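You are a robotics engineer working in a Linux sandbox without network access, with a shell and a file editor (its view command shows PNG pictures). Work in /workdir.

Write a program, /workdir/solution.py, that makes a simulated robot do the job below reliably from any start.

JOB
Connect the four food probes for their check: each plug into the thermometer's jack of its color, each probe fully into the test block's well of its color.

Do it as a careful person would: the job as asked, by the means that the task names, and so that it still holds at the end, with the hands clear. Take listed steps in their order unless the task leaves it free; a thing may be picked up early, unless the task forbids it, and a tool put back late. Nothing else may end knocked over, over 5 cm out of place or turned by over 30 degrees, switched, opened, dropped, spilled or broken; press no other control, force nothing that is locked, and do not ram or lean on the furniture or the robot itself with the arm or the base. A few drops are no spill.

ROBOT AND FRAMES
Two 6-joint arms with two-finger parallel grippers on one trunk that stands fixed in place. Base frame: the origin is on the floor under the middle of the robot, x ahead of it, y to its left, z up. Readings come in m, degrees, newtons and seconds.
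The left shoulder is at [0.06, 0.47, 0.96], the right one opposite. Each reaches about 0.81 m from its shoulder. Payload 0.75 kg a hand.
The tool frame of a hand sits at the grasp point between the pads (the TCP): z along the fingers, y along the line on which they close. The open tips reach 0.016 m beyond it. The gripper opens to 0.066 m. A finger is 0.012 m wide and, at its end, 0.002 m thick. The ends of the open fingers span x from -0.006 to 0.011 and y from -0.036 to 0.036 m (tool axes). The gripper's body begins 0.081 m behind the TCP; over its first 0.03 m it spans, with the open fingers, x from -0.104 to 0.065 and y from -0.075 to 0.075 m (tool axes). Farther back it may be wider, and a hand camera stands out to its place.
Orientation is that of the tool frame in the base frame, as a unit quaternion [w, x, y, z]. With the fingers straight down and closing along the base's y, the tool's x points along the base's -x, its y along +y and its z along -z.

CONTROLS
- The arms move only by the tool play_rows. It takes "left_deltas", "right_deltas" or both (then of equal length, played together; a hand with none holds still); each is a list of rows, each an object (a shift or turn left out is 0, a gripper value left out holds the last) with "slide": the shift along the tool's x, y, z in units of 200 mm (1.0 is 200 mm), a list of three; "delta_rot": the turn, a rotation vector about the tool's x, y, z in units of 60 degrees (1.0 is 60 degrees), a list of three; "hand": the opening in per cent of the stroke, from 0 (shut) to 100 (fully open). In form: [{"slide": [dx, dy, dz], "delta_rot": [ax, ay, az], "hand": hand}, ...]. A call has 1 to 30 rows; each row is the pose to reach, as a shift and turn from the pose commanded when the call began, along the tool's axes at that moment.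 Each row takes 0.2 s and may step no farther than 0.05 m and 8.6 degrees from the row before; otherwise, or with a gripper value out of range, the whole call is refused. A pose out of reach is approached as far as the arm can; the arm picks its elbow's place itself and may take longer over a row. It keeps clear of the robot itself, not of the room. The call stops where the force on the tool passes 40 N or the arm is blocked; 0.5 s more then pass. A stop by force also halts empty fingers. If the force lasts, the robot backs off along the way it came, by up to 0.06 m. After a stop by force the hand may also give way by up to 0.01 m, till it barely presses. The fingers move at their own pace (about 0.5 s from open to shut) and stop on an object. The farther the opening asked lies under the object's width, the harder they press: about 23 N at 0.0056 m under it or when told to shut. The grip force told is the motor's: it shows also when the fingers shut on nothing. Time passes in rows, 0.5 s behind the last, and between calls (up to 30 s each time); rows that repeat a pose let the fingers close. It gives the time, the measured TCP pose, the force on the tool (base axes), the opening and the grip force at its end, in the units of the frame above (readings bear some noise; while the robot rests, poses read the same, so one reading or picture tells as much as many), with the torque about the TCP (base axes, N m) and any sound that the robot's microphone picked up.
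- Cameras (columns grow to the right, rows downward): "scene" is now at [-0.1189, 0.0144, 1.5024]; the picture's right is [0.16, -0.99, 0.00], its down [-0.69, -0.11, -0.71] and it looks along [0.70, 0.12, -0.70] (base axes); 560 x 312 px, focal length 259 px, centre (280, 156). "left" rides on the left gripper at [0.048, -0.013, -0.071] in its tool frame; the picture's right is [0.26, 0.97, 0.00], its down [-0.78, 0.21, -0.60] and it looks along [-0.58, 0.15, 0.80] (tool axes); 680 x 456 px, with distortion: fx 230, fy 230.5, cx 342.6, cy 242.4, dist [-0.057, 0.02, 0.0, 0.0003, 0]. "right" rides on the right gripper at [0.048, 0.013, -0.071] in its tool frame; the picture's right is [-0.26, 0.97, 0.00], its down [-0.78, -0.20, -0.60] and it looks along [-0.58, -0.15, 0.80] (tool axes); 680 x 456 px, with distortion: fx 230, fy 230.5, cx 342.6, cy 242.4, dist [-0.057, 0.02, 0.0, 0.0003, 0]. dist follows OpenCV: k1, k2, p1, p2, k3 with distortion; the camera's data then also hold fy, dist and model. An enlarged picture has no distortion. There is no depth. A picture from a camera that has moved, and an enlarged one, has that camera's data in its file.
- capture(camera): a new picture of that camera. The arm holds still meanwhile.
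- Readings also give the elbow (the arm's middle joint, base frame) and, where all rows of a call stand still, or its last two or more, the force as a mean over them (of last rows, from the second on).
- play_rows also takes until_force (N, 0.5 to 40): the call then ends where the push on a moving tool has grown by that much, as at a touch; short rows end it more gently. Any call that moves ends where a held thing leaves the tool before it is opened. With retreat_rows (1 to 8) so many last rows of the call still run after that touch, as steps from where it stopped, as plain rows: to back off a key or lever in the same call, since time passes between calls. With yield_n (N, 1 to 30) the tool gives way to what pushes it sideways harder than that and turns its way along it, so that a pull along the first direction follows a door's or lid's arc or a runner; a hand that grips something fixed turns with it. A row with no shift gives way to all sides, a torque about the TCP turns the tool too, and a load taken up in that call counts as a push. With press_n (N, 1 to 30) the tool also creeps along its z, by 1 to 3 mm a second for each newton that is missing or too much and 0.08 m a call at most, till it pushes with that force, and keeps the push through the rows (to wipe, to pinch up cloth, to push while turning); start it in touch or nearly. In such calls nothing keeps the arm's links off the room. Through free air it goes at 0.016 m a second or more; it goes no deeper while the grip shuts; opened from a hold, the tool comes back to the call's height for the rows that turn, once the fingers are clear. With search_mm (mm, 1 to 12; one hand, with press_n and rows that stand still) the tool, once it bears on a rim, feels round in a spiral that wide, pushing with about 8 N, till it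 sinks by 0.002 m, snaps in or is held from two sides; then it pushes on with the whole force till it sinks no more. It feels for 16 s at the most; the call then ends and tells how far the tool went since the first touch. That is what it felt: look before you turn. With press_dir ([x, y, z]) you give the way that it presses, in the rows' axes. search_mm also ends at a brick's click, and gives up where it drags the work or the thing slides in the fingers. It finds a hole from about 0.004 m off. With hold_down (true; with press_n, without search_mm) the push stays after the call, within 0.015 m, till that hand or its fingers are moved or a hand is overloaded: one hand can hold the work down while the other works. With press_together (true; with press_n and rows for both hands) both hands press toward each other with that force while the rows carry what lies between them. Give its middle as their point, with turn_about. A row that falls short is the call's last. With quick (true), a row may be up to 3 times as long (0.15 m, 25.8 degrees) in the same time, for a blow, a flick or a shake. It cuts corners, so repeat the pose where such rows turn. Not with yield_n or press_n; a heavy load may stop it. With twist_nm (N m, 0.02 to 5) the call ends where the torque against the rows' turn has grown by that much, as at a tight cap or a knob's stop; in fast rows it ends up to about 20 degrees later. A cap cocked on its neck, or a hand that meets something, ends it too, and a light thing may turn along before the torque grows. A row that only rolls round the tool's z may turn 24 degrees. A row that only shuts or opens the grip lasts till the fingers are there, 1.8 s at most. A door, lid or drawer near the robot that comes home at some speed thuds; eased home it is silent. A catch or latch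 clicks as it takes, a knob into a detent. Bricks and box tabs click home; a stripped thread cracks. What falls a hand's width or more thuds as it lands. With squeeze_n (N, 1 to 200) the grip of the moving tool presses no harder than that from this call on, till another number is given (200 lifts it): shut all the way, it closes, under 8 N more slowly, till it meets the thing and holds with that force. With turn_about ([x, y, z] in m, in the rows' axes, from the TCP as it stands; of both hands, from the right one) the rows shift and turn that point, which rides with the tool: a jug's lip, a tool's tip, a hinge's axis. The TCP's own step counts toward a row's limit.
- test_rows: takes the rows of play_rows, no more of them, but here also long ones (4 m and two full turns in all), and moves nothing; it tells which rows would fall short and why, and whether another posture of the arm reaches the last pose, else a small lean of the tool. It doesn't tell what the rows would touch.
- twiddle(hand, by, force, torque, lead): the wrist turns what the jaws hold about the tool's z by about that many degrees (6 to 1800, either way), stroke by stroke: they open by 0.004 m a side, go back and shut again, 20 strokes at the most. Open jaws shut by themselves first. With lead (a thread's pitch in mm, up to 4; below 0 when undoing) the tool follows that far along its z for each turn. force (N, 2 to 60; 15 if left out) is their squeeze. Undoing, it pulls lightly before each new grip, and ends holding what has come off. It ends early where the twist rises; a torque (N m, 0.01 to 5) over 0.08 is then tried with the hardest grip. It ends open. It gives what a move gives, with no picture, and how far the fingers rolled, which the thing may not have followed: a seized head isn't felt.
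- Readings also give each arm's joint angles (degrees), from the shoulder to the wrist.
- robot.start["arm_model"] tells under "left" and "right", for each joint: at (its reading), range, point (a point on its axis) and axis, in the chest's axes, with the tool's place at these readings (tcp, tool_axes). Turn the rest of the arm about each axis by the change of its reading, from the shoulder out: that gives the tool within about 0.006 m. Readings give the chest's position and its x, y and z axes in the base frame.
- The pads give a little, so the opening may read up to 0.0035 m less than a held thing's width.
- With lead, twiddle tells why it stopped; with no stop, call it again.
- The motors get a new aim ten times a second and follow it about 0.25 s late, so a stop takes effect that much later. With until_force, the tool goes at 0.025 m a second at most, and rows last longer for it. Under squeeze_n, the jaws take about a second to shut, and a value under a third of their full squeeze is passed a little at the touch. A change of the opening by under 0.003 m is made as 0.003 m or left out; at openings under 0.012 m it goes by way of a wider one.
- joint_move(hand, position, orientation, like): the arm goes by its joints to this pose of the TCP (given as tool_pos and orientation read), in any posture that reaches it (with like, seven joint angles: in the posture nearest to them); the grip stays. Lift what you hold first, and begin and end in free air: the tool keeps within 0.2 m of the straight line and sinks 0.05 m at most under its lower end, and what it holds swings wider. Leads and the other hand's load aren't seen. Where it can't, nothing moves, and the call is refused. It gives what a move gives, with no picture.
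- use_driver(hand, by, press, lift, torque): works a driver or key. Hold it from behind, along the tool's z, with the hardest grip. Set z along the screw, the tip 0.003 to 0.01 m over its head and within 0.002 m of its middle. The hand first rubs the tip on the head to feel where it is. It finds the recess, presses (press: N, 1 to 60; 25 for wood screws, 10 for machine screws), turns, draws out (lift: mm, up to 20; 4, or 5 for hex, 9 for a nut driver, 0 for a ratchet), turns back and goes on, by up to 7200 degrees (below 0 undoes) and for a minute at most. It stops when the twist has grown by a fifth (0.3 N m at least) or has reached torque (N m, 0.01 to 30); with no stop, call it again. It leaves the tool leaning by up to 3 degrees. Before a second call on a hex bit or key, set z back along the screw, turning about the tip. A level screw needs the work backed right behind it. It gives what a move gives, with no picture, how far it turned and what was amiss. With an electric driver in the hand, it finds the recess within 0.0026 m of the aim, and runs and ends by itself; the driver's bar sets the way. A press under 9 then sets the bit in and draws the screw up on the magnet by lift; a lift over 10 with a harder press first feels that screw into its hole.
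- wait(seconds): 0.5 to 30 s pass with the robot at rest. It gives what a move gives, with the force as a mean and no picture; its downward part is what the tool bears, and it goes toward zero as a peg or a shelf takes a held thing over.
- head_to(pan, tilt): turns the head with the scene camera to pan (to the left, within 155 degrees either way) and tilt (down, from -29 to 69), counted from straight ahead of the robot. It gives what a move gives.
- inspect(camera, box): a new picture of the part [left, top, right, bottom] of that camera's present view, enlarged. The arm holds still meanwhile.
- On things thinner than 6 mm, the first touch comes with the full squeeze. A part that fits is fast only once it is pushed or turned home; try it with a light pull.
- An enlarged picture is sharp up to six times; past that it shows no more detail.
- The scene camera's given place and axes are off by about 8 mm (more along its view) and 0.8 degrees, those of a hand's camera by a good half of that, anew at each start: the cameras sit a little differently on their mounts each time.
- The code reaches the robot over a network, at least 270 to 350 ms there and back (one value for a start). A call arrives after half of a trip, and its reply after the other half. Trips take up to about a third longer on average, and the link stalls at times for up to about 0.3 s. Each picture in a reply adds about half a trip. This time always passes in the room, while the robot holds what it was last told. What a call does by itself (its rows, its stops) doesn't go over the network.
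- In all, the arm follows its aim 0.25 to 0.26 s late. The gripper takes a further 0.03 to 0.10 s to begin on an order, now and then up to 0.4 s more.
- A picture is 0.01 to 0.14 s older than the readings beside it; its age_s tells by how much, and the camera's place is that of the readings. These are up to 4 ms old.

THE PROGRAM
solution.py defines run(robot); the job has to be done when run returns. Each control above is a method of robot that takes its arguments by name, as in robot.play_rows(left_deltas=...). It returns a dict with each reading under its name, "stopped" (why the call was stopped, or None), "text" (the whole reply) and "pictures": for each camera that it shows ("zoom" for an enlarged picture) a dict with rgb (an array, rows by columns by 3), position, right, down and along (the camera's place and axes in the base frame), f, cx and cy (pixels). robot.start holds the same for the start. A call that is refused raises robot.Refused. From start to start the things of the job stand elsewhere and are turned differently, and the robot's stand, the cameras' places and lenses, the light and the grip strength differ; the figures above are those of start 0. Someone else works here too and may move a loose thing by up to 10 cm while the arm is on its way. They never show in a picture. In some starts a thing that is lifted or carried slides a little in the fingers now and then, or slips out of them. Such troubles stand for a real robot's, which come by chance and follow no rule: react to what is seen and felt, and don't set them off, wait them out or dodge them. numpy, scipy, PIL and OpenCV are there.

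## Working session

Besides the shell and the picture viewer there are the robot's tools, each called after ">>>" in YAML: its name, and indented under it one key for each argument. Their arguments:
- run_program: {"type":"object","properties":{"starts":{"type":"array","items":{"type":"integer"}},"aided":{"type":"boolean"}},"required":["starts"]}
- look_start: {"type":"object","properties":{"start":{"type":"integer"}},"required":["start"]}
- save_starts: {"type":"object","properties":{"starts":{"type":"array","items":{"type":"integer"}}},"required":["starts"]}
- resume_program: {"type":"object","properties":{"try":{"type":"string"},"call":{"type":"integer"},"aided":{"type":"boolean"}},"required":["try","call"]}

Start 0 reads:
time_s: 0.0
left_tool_pos: [0.3018, 0.1855, 1.1433]
left_orientation: [-0.004, 0.001, 1.0, 0.005]
left_ft_force: [-0.3, 0.1, 1.3]
left_wrist_torque: [0.03, 0.0, 0.0]
left_finger_gap: 0.0659
left_grasp_force: 0.1
left_joint angles: [49.7, 6.0, 0.0, 66.4, 0.0, 108.5, 49.5]
left_elbow: [0.118, 0.4012, 1.2519]
right_tool_pos: [0.3007, -0.4705, 1.1572]
right_orientation: [-0.005, 0.003, 1.0, 0.001]
right_ft_force: [0.3, 0.0, 0.4]
right_wrist_torque: [-0.01, -0.03, 0.02]
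right_finger_gap: 0.0659
right_grasp_force: 0.1
right_joint angles: [-0.1, -19.1, 0.0, 90.9, 0.1, 108.9, 0.1]
right_elbow: [0.0181, -0.4699, 1.2632]
chest position: [-0.0, 0.0003, 0.9601]
chest axes: [[1.0, 0.0, 0.0], [0.0, 1.0, 0.0], [0.0, 0.0, 1.0]]
head pan, tilt: [9.3, 44.5]
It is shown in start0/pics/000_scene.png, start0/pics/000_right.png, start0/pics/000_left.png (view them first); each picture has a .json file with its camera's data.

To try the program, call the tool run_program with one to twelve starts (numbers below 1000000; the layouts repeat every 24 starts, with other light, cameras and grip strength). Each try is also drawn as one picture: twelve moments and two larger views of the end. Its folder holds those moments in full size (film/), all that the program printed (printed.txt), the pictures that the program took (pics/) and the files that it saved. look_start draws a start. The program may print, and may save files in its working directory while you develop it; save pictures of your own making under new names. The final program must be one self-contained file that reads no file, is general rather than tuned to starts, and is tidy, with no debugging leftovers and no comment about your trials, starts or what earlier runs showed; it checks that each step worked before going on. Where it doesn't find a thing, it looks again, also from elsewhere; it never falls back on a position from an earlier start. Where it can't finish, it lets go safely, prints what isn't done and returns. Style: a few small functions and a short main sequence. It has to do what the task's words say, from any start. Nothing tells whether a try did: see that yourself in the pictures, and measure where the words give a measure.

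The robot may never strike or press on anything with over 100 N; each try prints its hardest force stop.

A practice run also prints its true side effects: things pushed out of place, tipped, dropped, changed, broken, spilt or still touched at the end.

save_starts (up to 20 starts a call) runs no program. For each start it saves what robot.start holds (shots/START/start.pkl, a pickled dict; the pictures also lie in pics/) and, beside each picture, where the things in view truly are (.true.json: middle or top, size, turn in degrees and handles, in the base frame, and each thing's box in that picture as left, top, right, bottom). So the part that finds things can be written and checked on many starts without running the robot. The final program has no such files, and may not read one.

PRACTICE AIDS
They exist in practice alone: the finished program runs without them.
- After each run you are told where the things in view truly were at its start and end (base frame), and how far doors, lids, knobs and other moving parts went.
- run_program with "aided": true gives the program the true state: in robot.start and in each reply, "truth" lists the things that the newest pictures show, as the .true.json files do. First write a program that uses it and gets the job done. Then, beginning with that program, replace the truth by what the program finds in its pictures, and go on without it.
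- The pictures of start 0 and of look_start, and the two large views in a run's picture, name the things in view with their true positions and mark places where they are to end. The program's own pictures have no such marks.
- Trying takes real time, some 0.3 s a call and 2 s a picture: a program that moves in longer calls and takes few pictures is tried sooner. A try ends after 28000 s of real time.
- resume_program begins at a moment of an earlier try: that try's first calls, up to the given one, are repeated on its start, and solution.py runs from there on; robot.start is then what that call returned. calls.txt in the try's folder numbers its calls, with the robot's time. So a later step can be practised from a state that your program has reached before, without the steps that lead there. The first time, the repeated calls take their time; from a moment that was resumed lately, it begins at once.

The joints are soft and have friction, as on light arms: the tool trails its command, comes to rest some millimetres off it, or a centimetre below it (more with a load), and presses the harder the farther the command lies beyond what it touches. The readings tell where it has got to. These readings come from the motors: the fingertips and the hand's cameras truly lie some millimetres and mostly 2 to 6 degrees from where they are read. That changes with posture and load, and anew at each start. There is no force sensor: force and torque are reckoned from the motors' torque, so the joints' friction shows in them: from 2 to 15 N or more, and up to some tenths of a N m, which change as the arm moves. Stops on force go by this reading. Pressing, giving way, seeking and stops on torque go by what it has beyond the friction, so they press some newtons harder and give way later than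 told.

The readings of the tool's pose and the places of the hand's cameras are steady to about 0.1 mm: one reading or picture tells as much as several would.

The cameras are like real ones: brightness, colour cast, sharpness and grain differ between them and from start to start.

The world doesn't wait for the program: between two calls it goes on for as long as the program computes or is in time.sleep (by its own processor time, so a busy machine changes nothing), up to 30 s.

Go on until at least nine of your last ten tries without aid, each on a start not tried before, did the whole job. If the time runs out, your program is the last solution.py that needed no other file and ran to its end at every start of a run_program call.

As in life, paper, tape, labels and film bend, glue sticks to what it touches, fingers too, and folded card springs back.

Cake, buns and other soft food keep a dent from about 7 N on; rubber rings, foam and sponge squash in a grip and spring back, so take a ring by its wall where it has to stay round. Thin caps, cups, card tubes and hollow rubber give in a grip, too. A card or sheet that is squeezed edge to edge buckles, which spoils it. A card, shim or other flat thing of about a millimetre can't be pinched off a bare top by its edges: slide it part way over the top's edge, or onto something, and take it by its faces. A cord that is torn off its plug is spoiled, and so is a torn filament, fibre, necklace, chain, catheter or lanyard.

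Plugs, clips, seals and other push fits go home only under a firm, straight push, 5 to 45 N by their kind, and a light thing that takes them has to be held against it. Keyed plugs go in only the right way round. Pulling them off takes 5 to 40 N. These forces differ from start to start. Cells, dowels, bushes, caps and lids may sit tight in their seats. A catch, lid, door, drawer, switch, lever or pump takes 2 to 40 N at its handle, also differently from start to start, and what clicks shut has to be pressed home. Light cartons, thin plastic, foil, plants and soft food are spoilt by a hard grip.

```bash
cd /workdir; ls -laR . | head -50; cat start0/pics/*.json; nproc; python3 -c "import cv2, scipy, numpy; print(cv2.__version__, scipy.__version__, numpy.__version__)"
```

```text
.:
total 16
drwxr-xr-x  4 agent agent 4096 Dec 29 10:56 .
drwxr-xr-x 22 root  root  4096 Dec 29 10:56 ..
drwxr-xr-x  2 agent agent 4096 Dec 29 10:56 pics
drwxr-xr-x  3 agent agent 4096 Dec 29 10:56 start0

./pics:
total 8
drwxr-xr-x 2 agent agent 4096 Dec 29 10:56 .
drwxr-xr-x 4 agent agent 4096 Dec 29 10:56 ..

./start0:
total 12
drwxr-xr-x 3 agent agent 4096 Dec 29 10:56 .
drwxr-xr-x 4 agent agent 4096 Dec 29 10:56 ..
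drwxr-xr-x 2 agent agent 4096 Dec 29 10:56 pics

./start0/pics:
total 1148
drwxr-xr-x 2 agent agent   4096 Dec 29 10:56 .
drwxr-xr-x 3 agent agent   4096 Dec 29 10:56 ..
-rw-r--r-- 1 agent agent    269 Jan  1  1970 000_left.json
-rw-r--r-- 1 agent agent 437999 Jan  1  1970 000_left.png
-rw-r--r-- 1 agent agent    272 Jan  1  1970 000_right.json
-rw-r--r-- 1 agent agent 436847 Jan  1  1970 000_right.png
-rw-r--r-- 1 agent agent    196 Jan  1  1970 000_scene.json
-rw-r--r-- 1 agent agent 275148 Jan  1  1970 000_scene.png
{"position": [0.2536, 0.1723, 1.214], "right": [-0.2549, 0.9669, 0.0145], "down": [0.7799, 0.1967, 0.5942], "along": [0.5716, 0.1629, -0.8042], "f": 230.0, "cx": 342.6, "cy": 242.4, "fy": 230.5, "dist": [-0.057, 0.02, 0.0, 0.0003, 0], "model": "radial", "age_s": 0.023}{"position": [0.2539, -0.4566, 1.2284], "right": [0.2595, 0.9657, 0.0011], "down": [0.7808, -0.2105, 0.5883], "along": [0.5683, -0.1518, -0.8086], "f": 230.0, "cx": 342.6, "cy": 242.4, "fy": 230.5, "dist": [-0.057, 0.02, 0.0, 0.0003, 0], "model": "radial", "age_s": 0.025}{"position": [-0.1189, 0.0144, 1.5024], "right": [0.1612, -0.9869, 0.0], "down": [-0.6916, -0.113, -0.7134], "along": [0.704, 0.115, -0.7008], "f": 259.4, "cx": 280.0, "cy": 156.0, "age_s": 0.031}2
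4.12.0 1.16.1 2.3.5
```

View /workdir/start0/pics/000_scene.png

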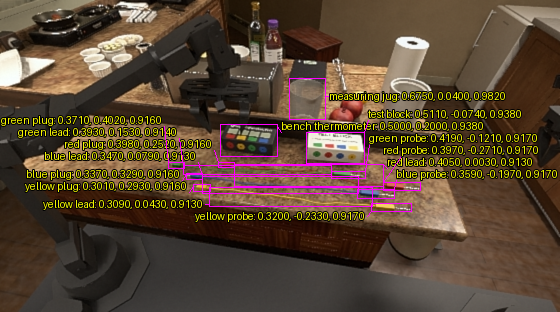

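View /workdir/start0/pics/000_left.png

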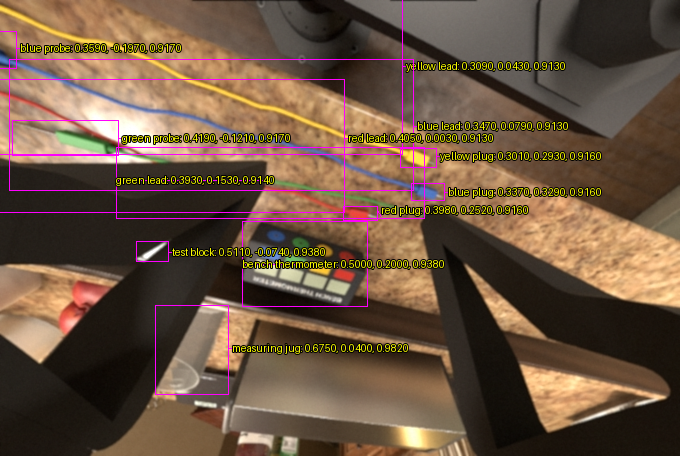

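View /workdir/start0/pics/000_right.png

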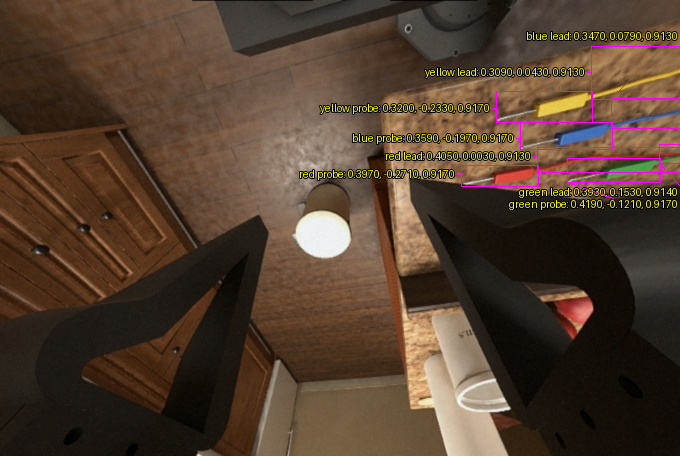

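>>> save_starts:
  starts: [0,1,2,3,4,5,6,7,8,9,10,11]

```text
shots/0: start.pkl, pics/000_scene.true.json, pics/000_right.true.json, pics/000_left.true.json
shots/1: start.pkl, pics/000_scene.true.json, pics/000_right.true.json, pics/000_left.true.json
shots/2: start.pkl, pics/000_scene.true.json, pics/000_right.true.json, pics/000_left.true.json
shots/3: start.pkl, pics/000_scene.true.json, pics/000_right.true.json, pics/000_left.true.json
shots/4: start.pkl, pics/000_scene.true.json, pics/000_right.true.json, pics/000_left.true.json
shots/5: start.pkl, pics/000_scene.true.json, pics/000_right.true.json, pics/000_left.true.json
shots/6: start.pkl, pics/000_scene.true.json, pics/000_right.true.json, pics/000_left.true.json
shots/7: start.pkl, pics/000_scene.true.json, pics/000_right.true.json, pics/000_left.true.json
shots/8: start.pkl, pics/000_scene.true.json, pics/000_right.true.json, pics/000_left.true.json
shots/9: start.pkl, pics/000_scene.true.json, pics/000_right.true.json, pics/000_left.true.json
shots/10: start.pkl, pics/000_scene.true.json, pics/000_right.true.json, pics/000_left.true.json
shots/11: start.pkl, pics/000_scene.true.json, pics/000_right.true.json, pics/000_left.true.json
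```

>>> look_start:
  start: 1

```text
time_s: 0.0
left_tool_pos: [0.3097, 0.172, 1.1434]
left_orientation: [-0.004, 0.001, 1.0, 0.006]
left_ft_force: [-0.4, 0.1, -0.9]
left_wrist_torque: [-0.01, 0.02, 0.0]
left_finger_gap: 0.066
left_grasp_force: 0.0
left_joint angles: [50.1, 9.4, 0.0, 61.8, -0.1, 109.6, 49.9]
left_elbow: [0.129, 0.3869, 1.2459]
right_tool_pos: [0.2801, -0.0718, 1.1428]
right_orientation: [-0.003, -0.002, 1.0, -0.007]
right_ft_force: [0.5, 0.4, 0.2]
right_wrist_torque: [0.02, 0.03, 0.01]
right_finger_gap: 0.066
right_grasp_force: 0.1
right_joint angles: [61.1, 29.1, 0.0, 31.0, 0.0, 120.8, 60.8]
right_elbow: [0.1561, -0.2969, 1.1931]
chest position: [-0.0001, -0.0001, 0.96]
chest axes: [[1.0, 0.0, 0.0], [0.0, 1.0, 0.0], [0.0, 0.0, 1.0]]
head pan, tilt: [-2.8, 48.7]
pictures: runs/002_start1/pics/000_scene.png, runs/002_start1/pics/000_right.png, runs/002_start1/pics/000_left.png
```

>>> save_starts:
  starts: [12,13,14,15,16,17,18,19,20,21,22,23]

```text
shots/12: start.pkl, pics/000_scene.true.json, pics/000_right.true.json, pics/000_left.true.json
shots/13: start.pkl, pics/000_scene.true.json, pics/000_right.true.json, pics/000_left.true.json
shots/14: start.pkl, pics/000_scene.true.json, pics/000_right.true.json, pics/000_left.true.json
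shots/15: start.pkl, pics/000_scene.true.json, pics/000_right.true.json, pics/000_left.true.json
shots/16: start.pkl, pics/000_scene.true.json, pics/000_right.true.json, pics/000_left.true.json
shots/17: start.pkl, pics/000_scene.true.json, pics/000_right.true.json, pics/000_left.true.json
shots/18: start.pkl, pics/000_scene.true.json, pics/000_right.true.json, pics/000_left.true.json
shots/19: start.pkl, pics/000_scene.true.json, pics/000_right.true.json, pics/000_left.true.json
shots/20: start.pkl, pics/000_scene.true.json, pics/000_right.true.json, pics/000_left.true.json
shots/21: start.pkl, pics/000_scene.true.json, pics/000_right.true.json, pics/000_left.true.json
shots/22: start.pkl, pics/000_scene.true.json, pics/000_right.true.json, pics/000_left.true.json
shots/23: start.pkl, pics/000_scene.true.json, pics/000_right.true.json, pics/000_left.true.json
```

```bash
cd /workdir; ls -R shots/0 runs; cat shots/0/pics/000_scene.true.json; echo; python3 -c "
import pickle
d=pickle.load(open('shots/0/start.pkl','rb'))
for k,v in d.items():
    if k=='pictures':
        for c,p in v.items(): print(c,{a:(b.shape if a=='rgb' else b) for a,b in p.items()})
    else: print(k,repr(v))
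"
```

```text
runs:
002_start1

runs/002_start1:
pics

runs/002_start1/pics:
000_left.json
000_left.png
000_right.json
000_right.png
000_scene.json
000_scene.png

shots/0:
pics
start.pkl

shots/0/pics:
000_left.json
000_left.png
000_left.true.json
000_right.json
000_right.png
000_right.true.json
000_scene.json
000_scene.png
000_scene.true.json
{"time_s": 0.0, "things": [{"name": "yellow lead", "centre": [0.309, 0.043, 0.913], "corners": [[0.318, -0.183, 0.917], [0.301, 0.27, 0.916], [0.301, 0.27, 0.916], [0.318, -0.183, 0.917]], "top_z": 0.917, "box": [209, 187, 372, 206]}, {"name": "yellow plug", "centre": [0.301, 0.293, 0.916], "size": [0.013, 0.013, 0.05], "yaw": -69.0, "tilt": 90, "foot_top_z": [0.91, 0.923], "box": [193, 184, 210, 191]}, {"name": "yellow probe", "centre": [0.32, -0.233, 0.917], "size": [0.014, 0.014, 0.103], "yaw": -148.0, "tilt": 90, "foot_top_z": [0.91, 0.924], "box": [371, 203, 411, 211]}, {"name": "blue lead", "centre": [0.347, 0.079, 0.913], "corners": [[0.357, -0.148, 0.917], [0.338, 0.306, 0.916], [0.338, 0.306, 0.916], [0.357, -0.148, 0.917]], "top_z": 0.917, "box": [202, 176, 358, 193]}, {"name": "blue plug", "centre": [0.337, 0.329, 0.916], "size": [0.013, 0.013, 0.05], "yaw": -79.0, "tilt": 90, "foot_top_z": [0.91, 0.923], "box": [186, 173, 202, 179]}, {"name": "blue probe", "centre": [0.359, -0.197, 0.917], "size": [0.014, 0.014, 0.103], "yaw": -151.0, "tilt": 90, "foot_top_z": [0.91, 0.924], "box": [357, 189, 394, 198]}, {"name": "red lead", "centre": [0.405, 0.003, 0.913], "corners": [[0.397, -0.222, 0.917], [0.401, 0.229, 0.917], [0.401, 0.229, 0.917], [0.397, -0.222, 0.917]], "top_z": 0.917, "box": [234, 164, 383, 186]}, {"name": "red plug", "centre": [0.398, 0.252, 0.916], "size": [0.013, 0.013, 0.05], "yaw": -42.0, "tilt": 90, "foot_top_z":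 [0.91, 0.923], "box": [218, 162, 234, 167]}, {"name": "red probe", "centre": [0.397, -0.271, 0.917], "size": [0.014, 0.014, 0.103], "yaw": -102.0, "tilt": 90, "foot_top_z": [0.91, 0.924], "box": [383, 182, 420, 190]}, {"name": "green lead", "centre": [0.393, 0.153, 0.914], "corners": [[0.417, -0.072, 0.917], [0.371, 0.379, 0.916], [0.371, 0.379, 0.916], [0.417, -0.072, 0.917]], "top_z": 0.917, "box": [183, 165, 331, 174]}, {"name": "green plug", "centre": [0.371, 0.402, 0.916], "size": [0.013, 0.013, 0.05], "yaw": -119.0, "tilt": 90, "foot_top_z": [0.91, 0.923], "box": [168, 162, 184, 168]}, {"name": "green probe", "centre": [0.419, -0.121, 0.917], "size": [0.014, 0.014, 0.103], "yaw": -85.0, "tilt": 90, "foot_top_z": [0.91, 0.924], "box": [331, 171, 365, 178]}, {"name": "bench thermometer", "centre": [0.5, 0.2, 0.938], "size": [0.17, 0.078, 0.056], "yaw": -91.0, "tilt": 0, "foot_top_z": [0.91, 0.966], "box": [220, 124, 277, 156]}, {"name": "test block", "centre": [0.511, -0.074, 0.938], "size": [0.17, 0.078, 0.056], "yaw": -87.0, "tilt": 0, "foot_top_z": [0.91, 0.966], "box": [306, 132, 364, 163]}, {"name": "measuring jug", "centre": [0.675, 0.04, 0.982], "size": [0.173, 0.12, 0.145], "yaw": 20.0, "tilt": 0, "foot_top_z": [0.91, 1.055], "handles": [[0.751, 0.067, 0.99]], "box": [289, 78, 325, 119]}]}
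stopped None
text 'time_s: 0.0\nleft_tool_pos: [0.3018, 0.1855, 1.1433]\nleft_orientation: [-0.004, 0.001, 1.0, 0.005]\nleft_ft_force: [-0.3, 0.1, 1.3]\nleft_wrist_torque: [0.03, 0.0, 0.0]\nleft_finger_gap: 0.0659\nleft_grasp_force: 0.1\nleft_joint angles: [49.7, 6.0, 0.0, 66.4, 0.0, 108.5, 49.5]\nleft_elbow: [0.118, 0.4012, 1.2519]\nright_tool_pos: [0.3007, -0.4705, 1.1572]\nright_orientation: [-0.005, 0.003, 1.0, 0.001]\nright_ft_force: [0.3, 0.0, 0.4]\nright_wrist_torque: [-0.01, -0.03, 0.02]\nright_finger_gap: 0.0659\nright_grasp_force: 0.1\nright_joint angles: [-0.1, -19.1, 0.0, 90.9, 0.1, 108.9, 0.1]\nright_elbow: [0.0181, -0.4699, 1.2632]\nchest position: [-0.0, 0.0003, 0.9601]\nchest axes: [[1.0, 0.0, 0.0], [0.0, 1.0, 0.0], [0.0, 0.0, 1.0]]\nhead pan, tilt: [9.3, 44.5]'
time_s 0.0
left_tool_pos [0.3018, 0.1855, 1.1433]
left_orientation [-0.004, 0.001, 1.0, 0.005]
left_ft_force [-0.3, 0.1, 1.3]
left_wrist_torque [0.03, 0.0, 0.0]
left_finger_gap 0.0659
left_grasp_force 0.1
left_joint angles [49.7, 6.0, 0.0, 66.4, 0.0, 108.5, 49.5]
left_elbow [0.118, 0.4012, 1.2519]
right_tool_pos [0.3007, -0.4705, 1.1572]
right_orientation [-0.005, 0.003, 1.0, 0.001]
right_ft_force [0.3, 0.0, 0.4]
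right_wrist_torque [-0.01, -0.03, 0.02]
right_finger_gap 0.0659
right_grasp_force 0.1
right_joint angles [-0.1, -19.1, 0.0, 90.9, 0.1, 108.9, 0.1]
right_elbow [0.0181, -0.4699, 1.2632]
chest position [-0.0, 0.0003, 0.9601]
chest axes [[1.0, 0.0, 0.0], [0.0, 1.0, 0.0], [0.0, 0.0, 1.0]]
head pan, tilt [9.3, 44.5]
scene {'position': array([-0.1189,  0.0144,  1.5024]), 'right': array([ 0.1612, -0.9869,  0.    ]), 'down': array([-0.6916, -0.113 , -0.7134]), 'along': array([ 0.704 ,  0.115 , -0.7008]), 'f': 259.4, 'cx': 280.0, 'cy': 156.0, 'age_s': 0.031, 'rgb': (312, 560, 3)}
right {'position': array([ 0.2539, -0.4566,  1.2284]), 'right': array([0.2595, 0.9657, 0.0011]), 'down': array([ 0.7808, -0.2105,  0.5883]), 'along': array([ 0.5683, -0.1518, -0.8086]), 'f': 230.0, 'cx': 342.6, 'cy': 242.4, 'fy': 230.5, 'dist': array([-0.057 ,  0.02  ,  0.    ,  0.0003,  0.    ]), 'model': 'radial', 'age_s': 0.025, 'rgb': (456, 680, 3)}
left {'position': array([0.2536, 0.1723, 1.214 ]), 'right': array([-0.2549,  0.9669,  0.0145]), 'down': array([0.7799, 0.1967, 0.5942]), 'along': array([ 0.5716,  0.1629, -0.8042]), 'f': 230.0, 'cx': 342.6, 'cy': 242.4, 'fy': 230.5, 'dist': array([-0.057 ,  0.02  ,  0.    ,  0.0003,  0.    ]), 'model': 'radial', 'age_s': 0.023, 'rgb': (456, 680, 3)}
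arm_model {'left': {'at': [49.65, 5.95, 0.0, 66.41, -0.03, 108.46, 49.5], 'range': [[-175.0, 175.0], [-104.0, 70.0], [0.0, 0.0], [2.0, 178.0], [-175.0, 175.0], [-105.0, 126.0], [-175.0, 175.0]], 'point': [[0.06, 0.47, -0.048], [0.06, 0.47, 0.0], [0.06, 0.47, 0.0], [0.1185, 0.4012, 0.2922], [0.2419, 0.2559, 0.3528], [0.3036, 0.1833, 0.3831], [0.3026, 0.1844, 0.2784]], 'axis': [[0.0, 0.0, -1.0], [0.7621, 0.6474, 0.0], [0.0, 0.0, 0.0], [0.7621, 0.6474, 0.0], [-0.617, 0.7263, -0.303], [0.762, 0.6475, 0.0006], [0.0088, -0.0113, 0.9999]], 'slides': [False, False, False, False, False, False, False], 'tcp': [0.3019, 0.1855, 0.1834], 'tool_axes': [[-1.0, 0.0017, 0.0081], [0.0018, 0.9999, 0.0113], [-0.008, 0.0113, -0.9999]]}, 'right': {'at': [-0.14, -19.12, 0.0, 90.88, 0.08, 108.92, 0.1], 'range': [[-175.0, 175.0], [-104.0, 70.0], [0.0, 0.0], [2.0, 178.0], [-175.0, 175.0], [-105.0, 126.0], [-175.0, 175.0]], 'point': [[0.06, -0.47, -0.0481], [0.06, -0.47, 0.0], [0.06, -0.47, 0.0], [0.018, -0.4699, 0.303], [0.208, -0.4704, 0.3656], [0.3029, -0.4706, 0.3969], [0.3017, -0.4704, 0.2921]], 'axis': [[0.0, 0.0, 1.0], [0.0024, 1.0, 0.0], [0.0, 0.0, 0.0], [0.0024, 1.0, 0.0], [0.9498, -0.0023, 0.313], [0.0019, 1.0, 0.0014], [-0.0118, 0.0014, -0.9999]], 'slides': [False, False, False, False, False, False, False], 'tcp': [0.3007, -0.4703, 0.1971], 'tool_axes': [[-0.9999, 0.0044, 0.011], [0.0044, 1.0, 0.0014], [-0.011, 0.0014, -0.9999]]}}
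```

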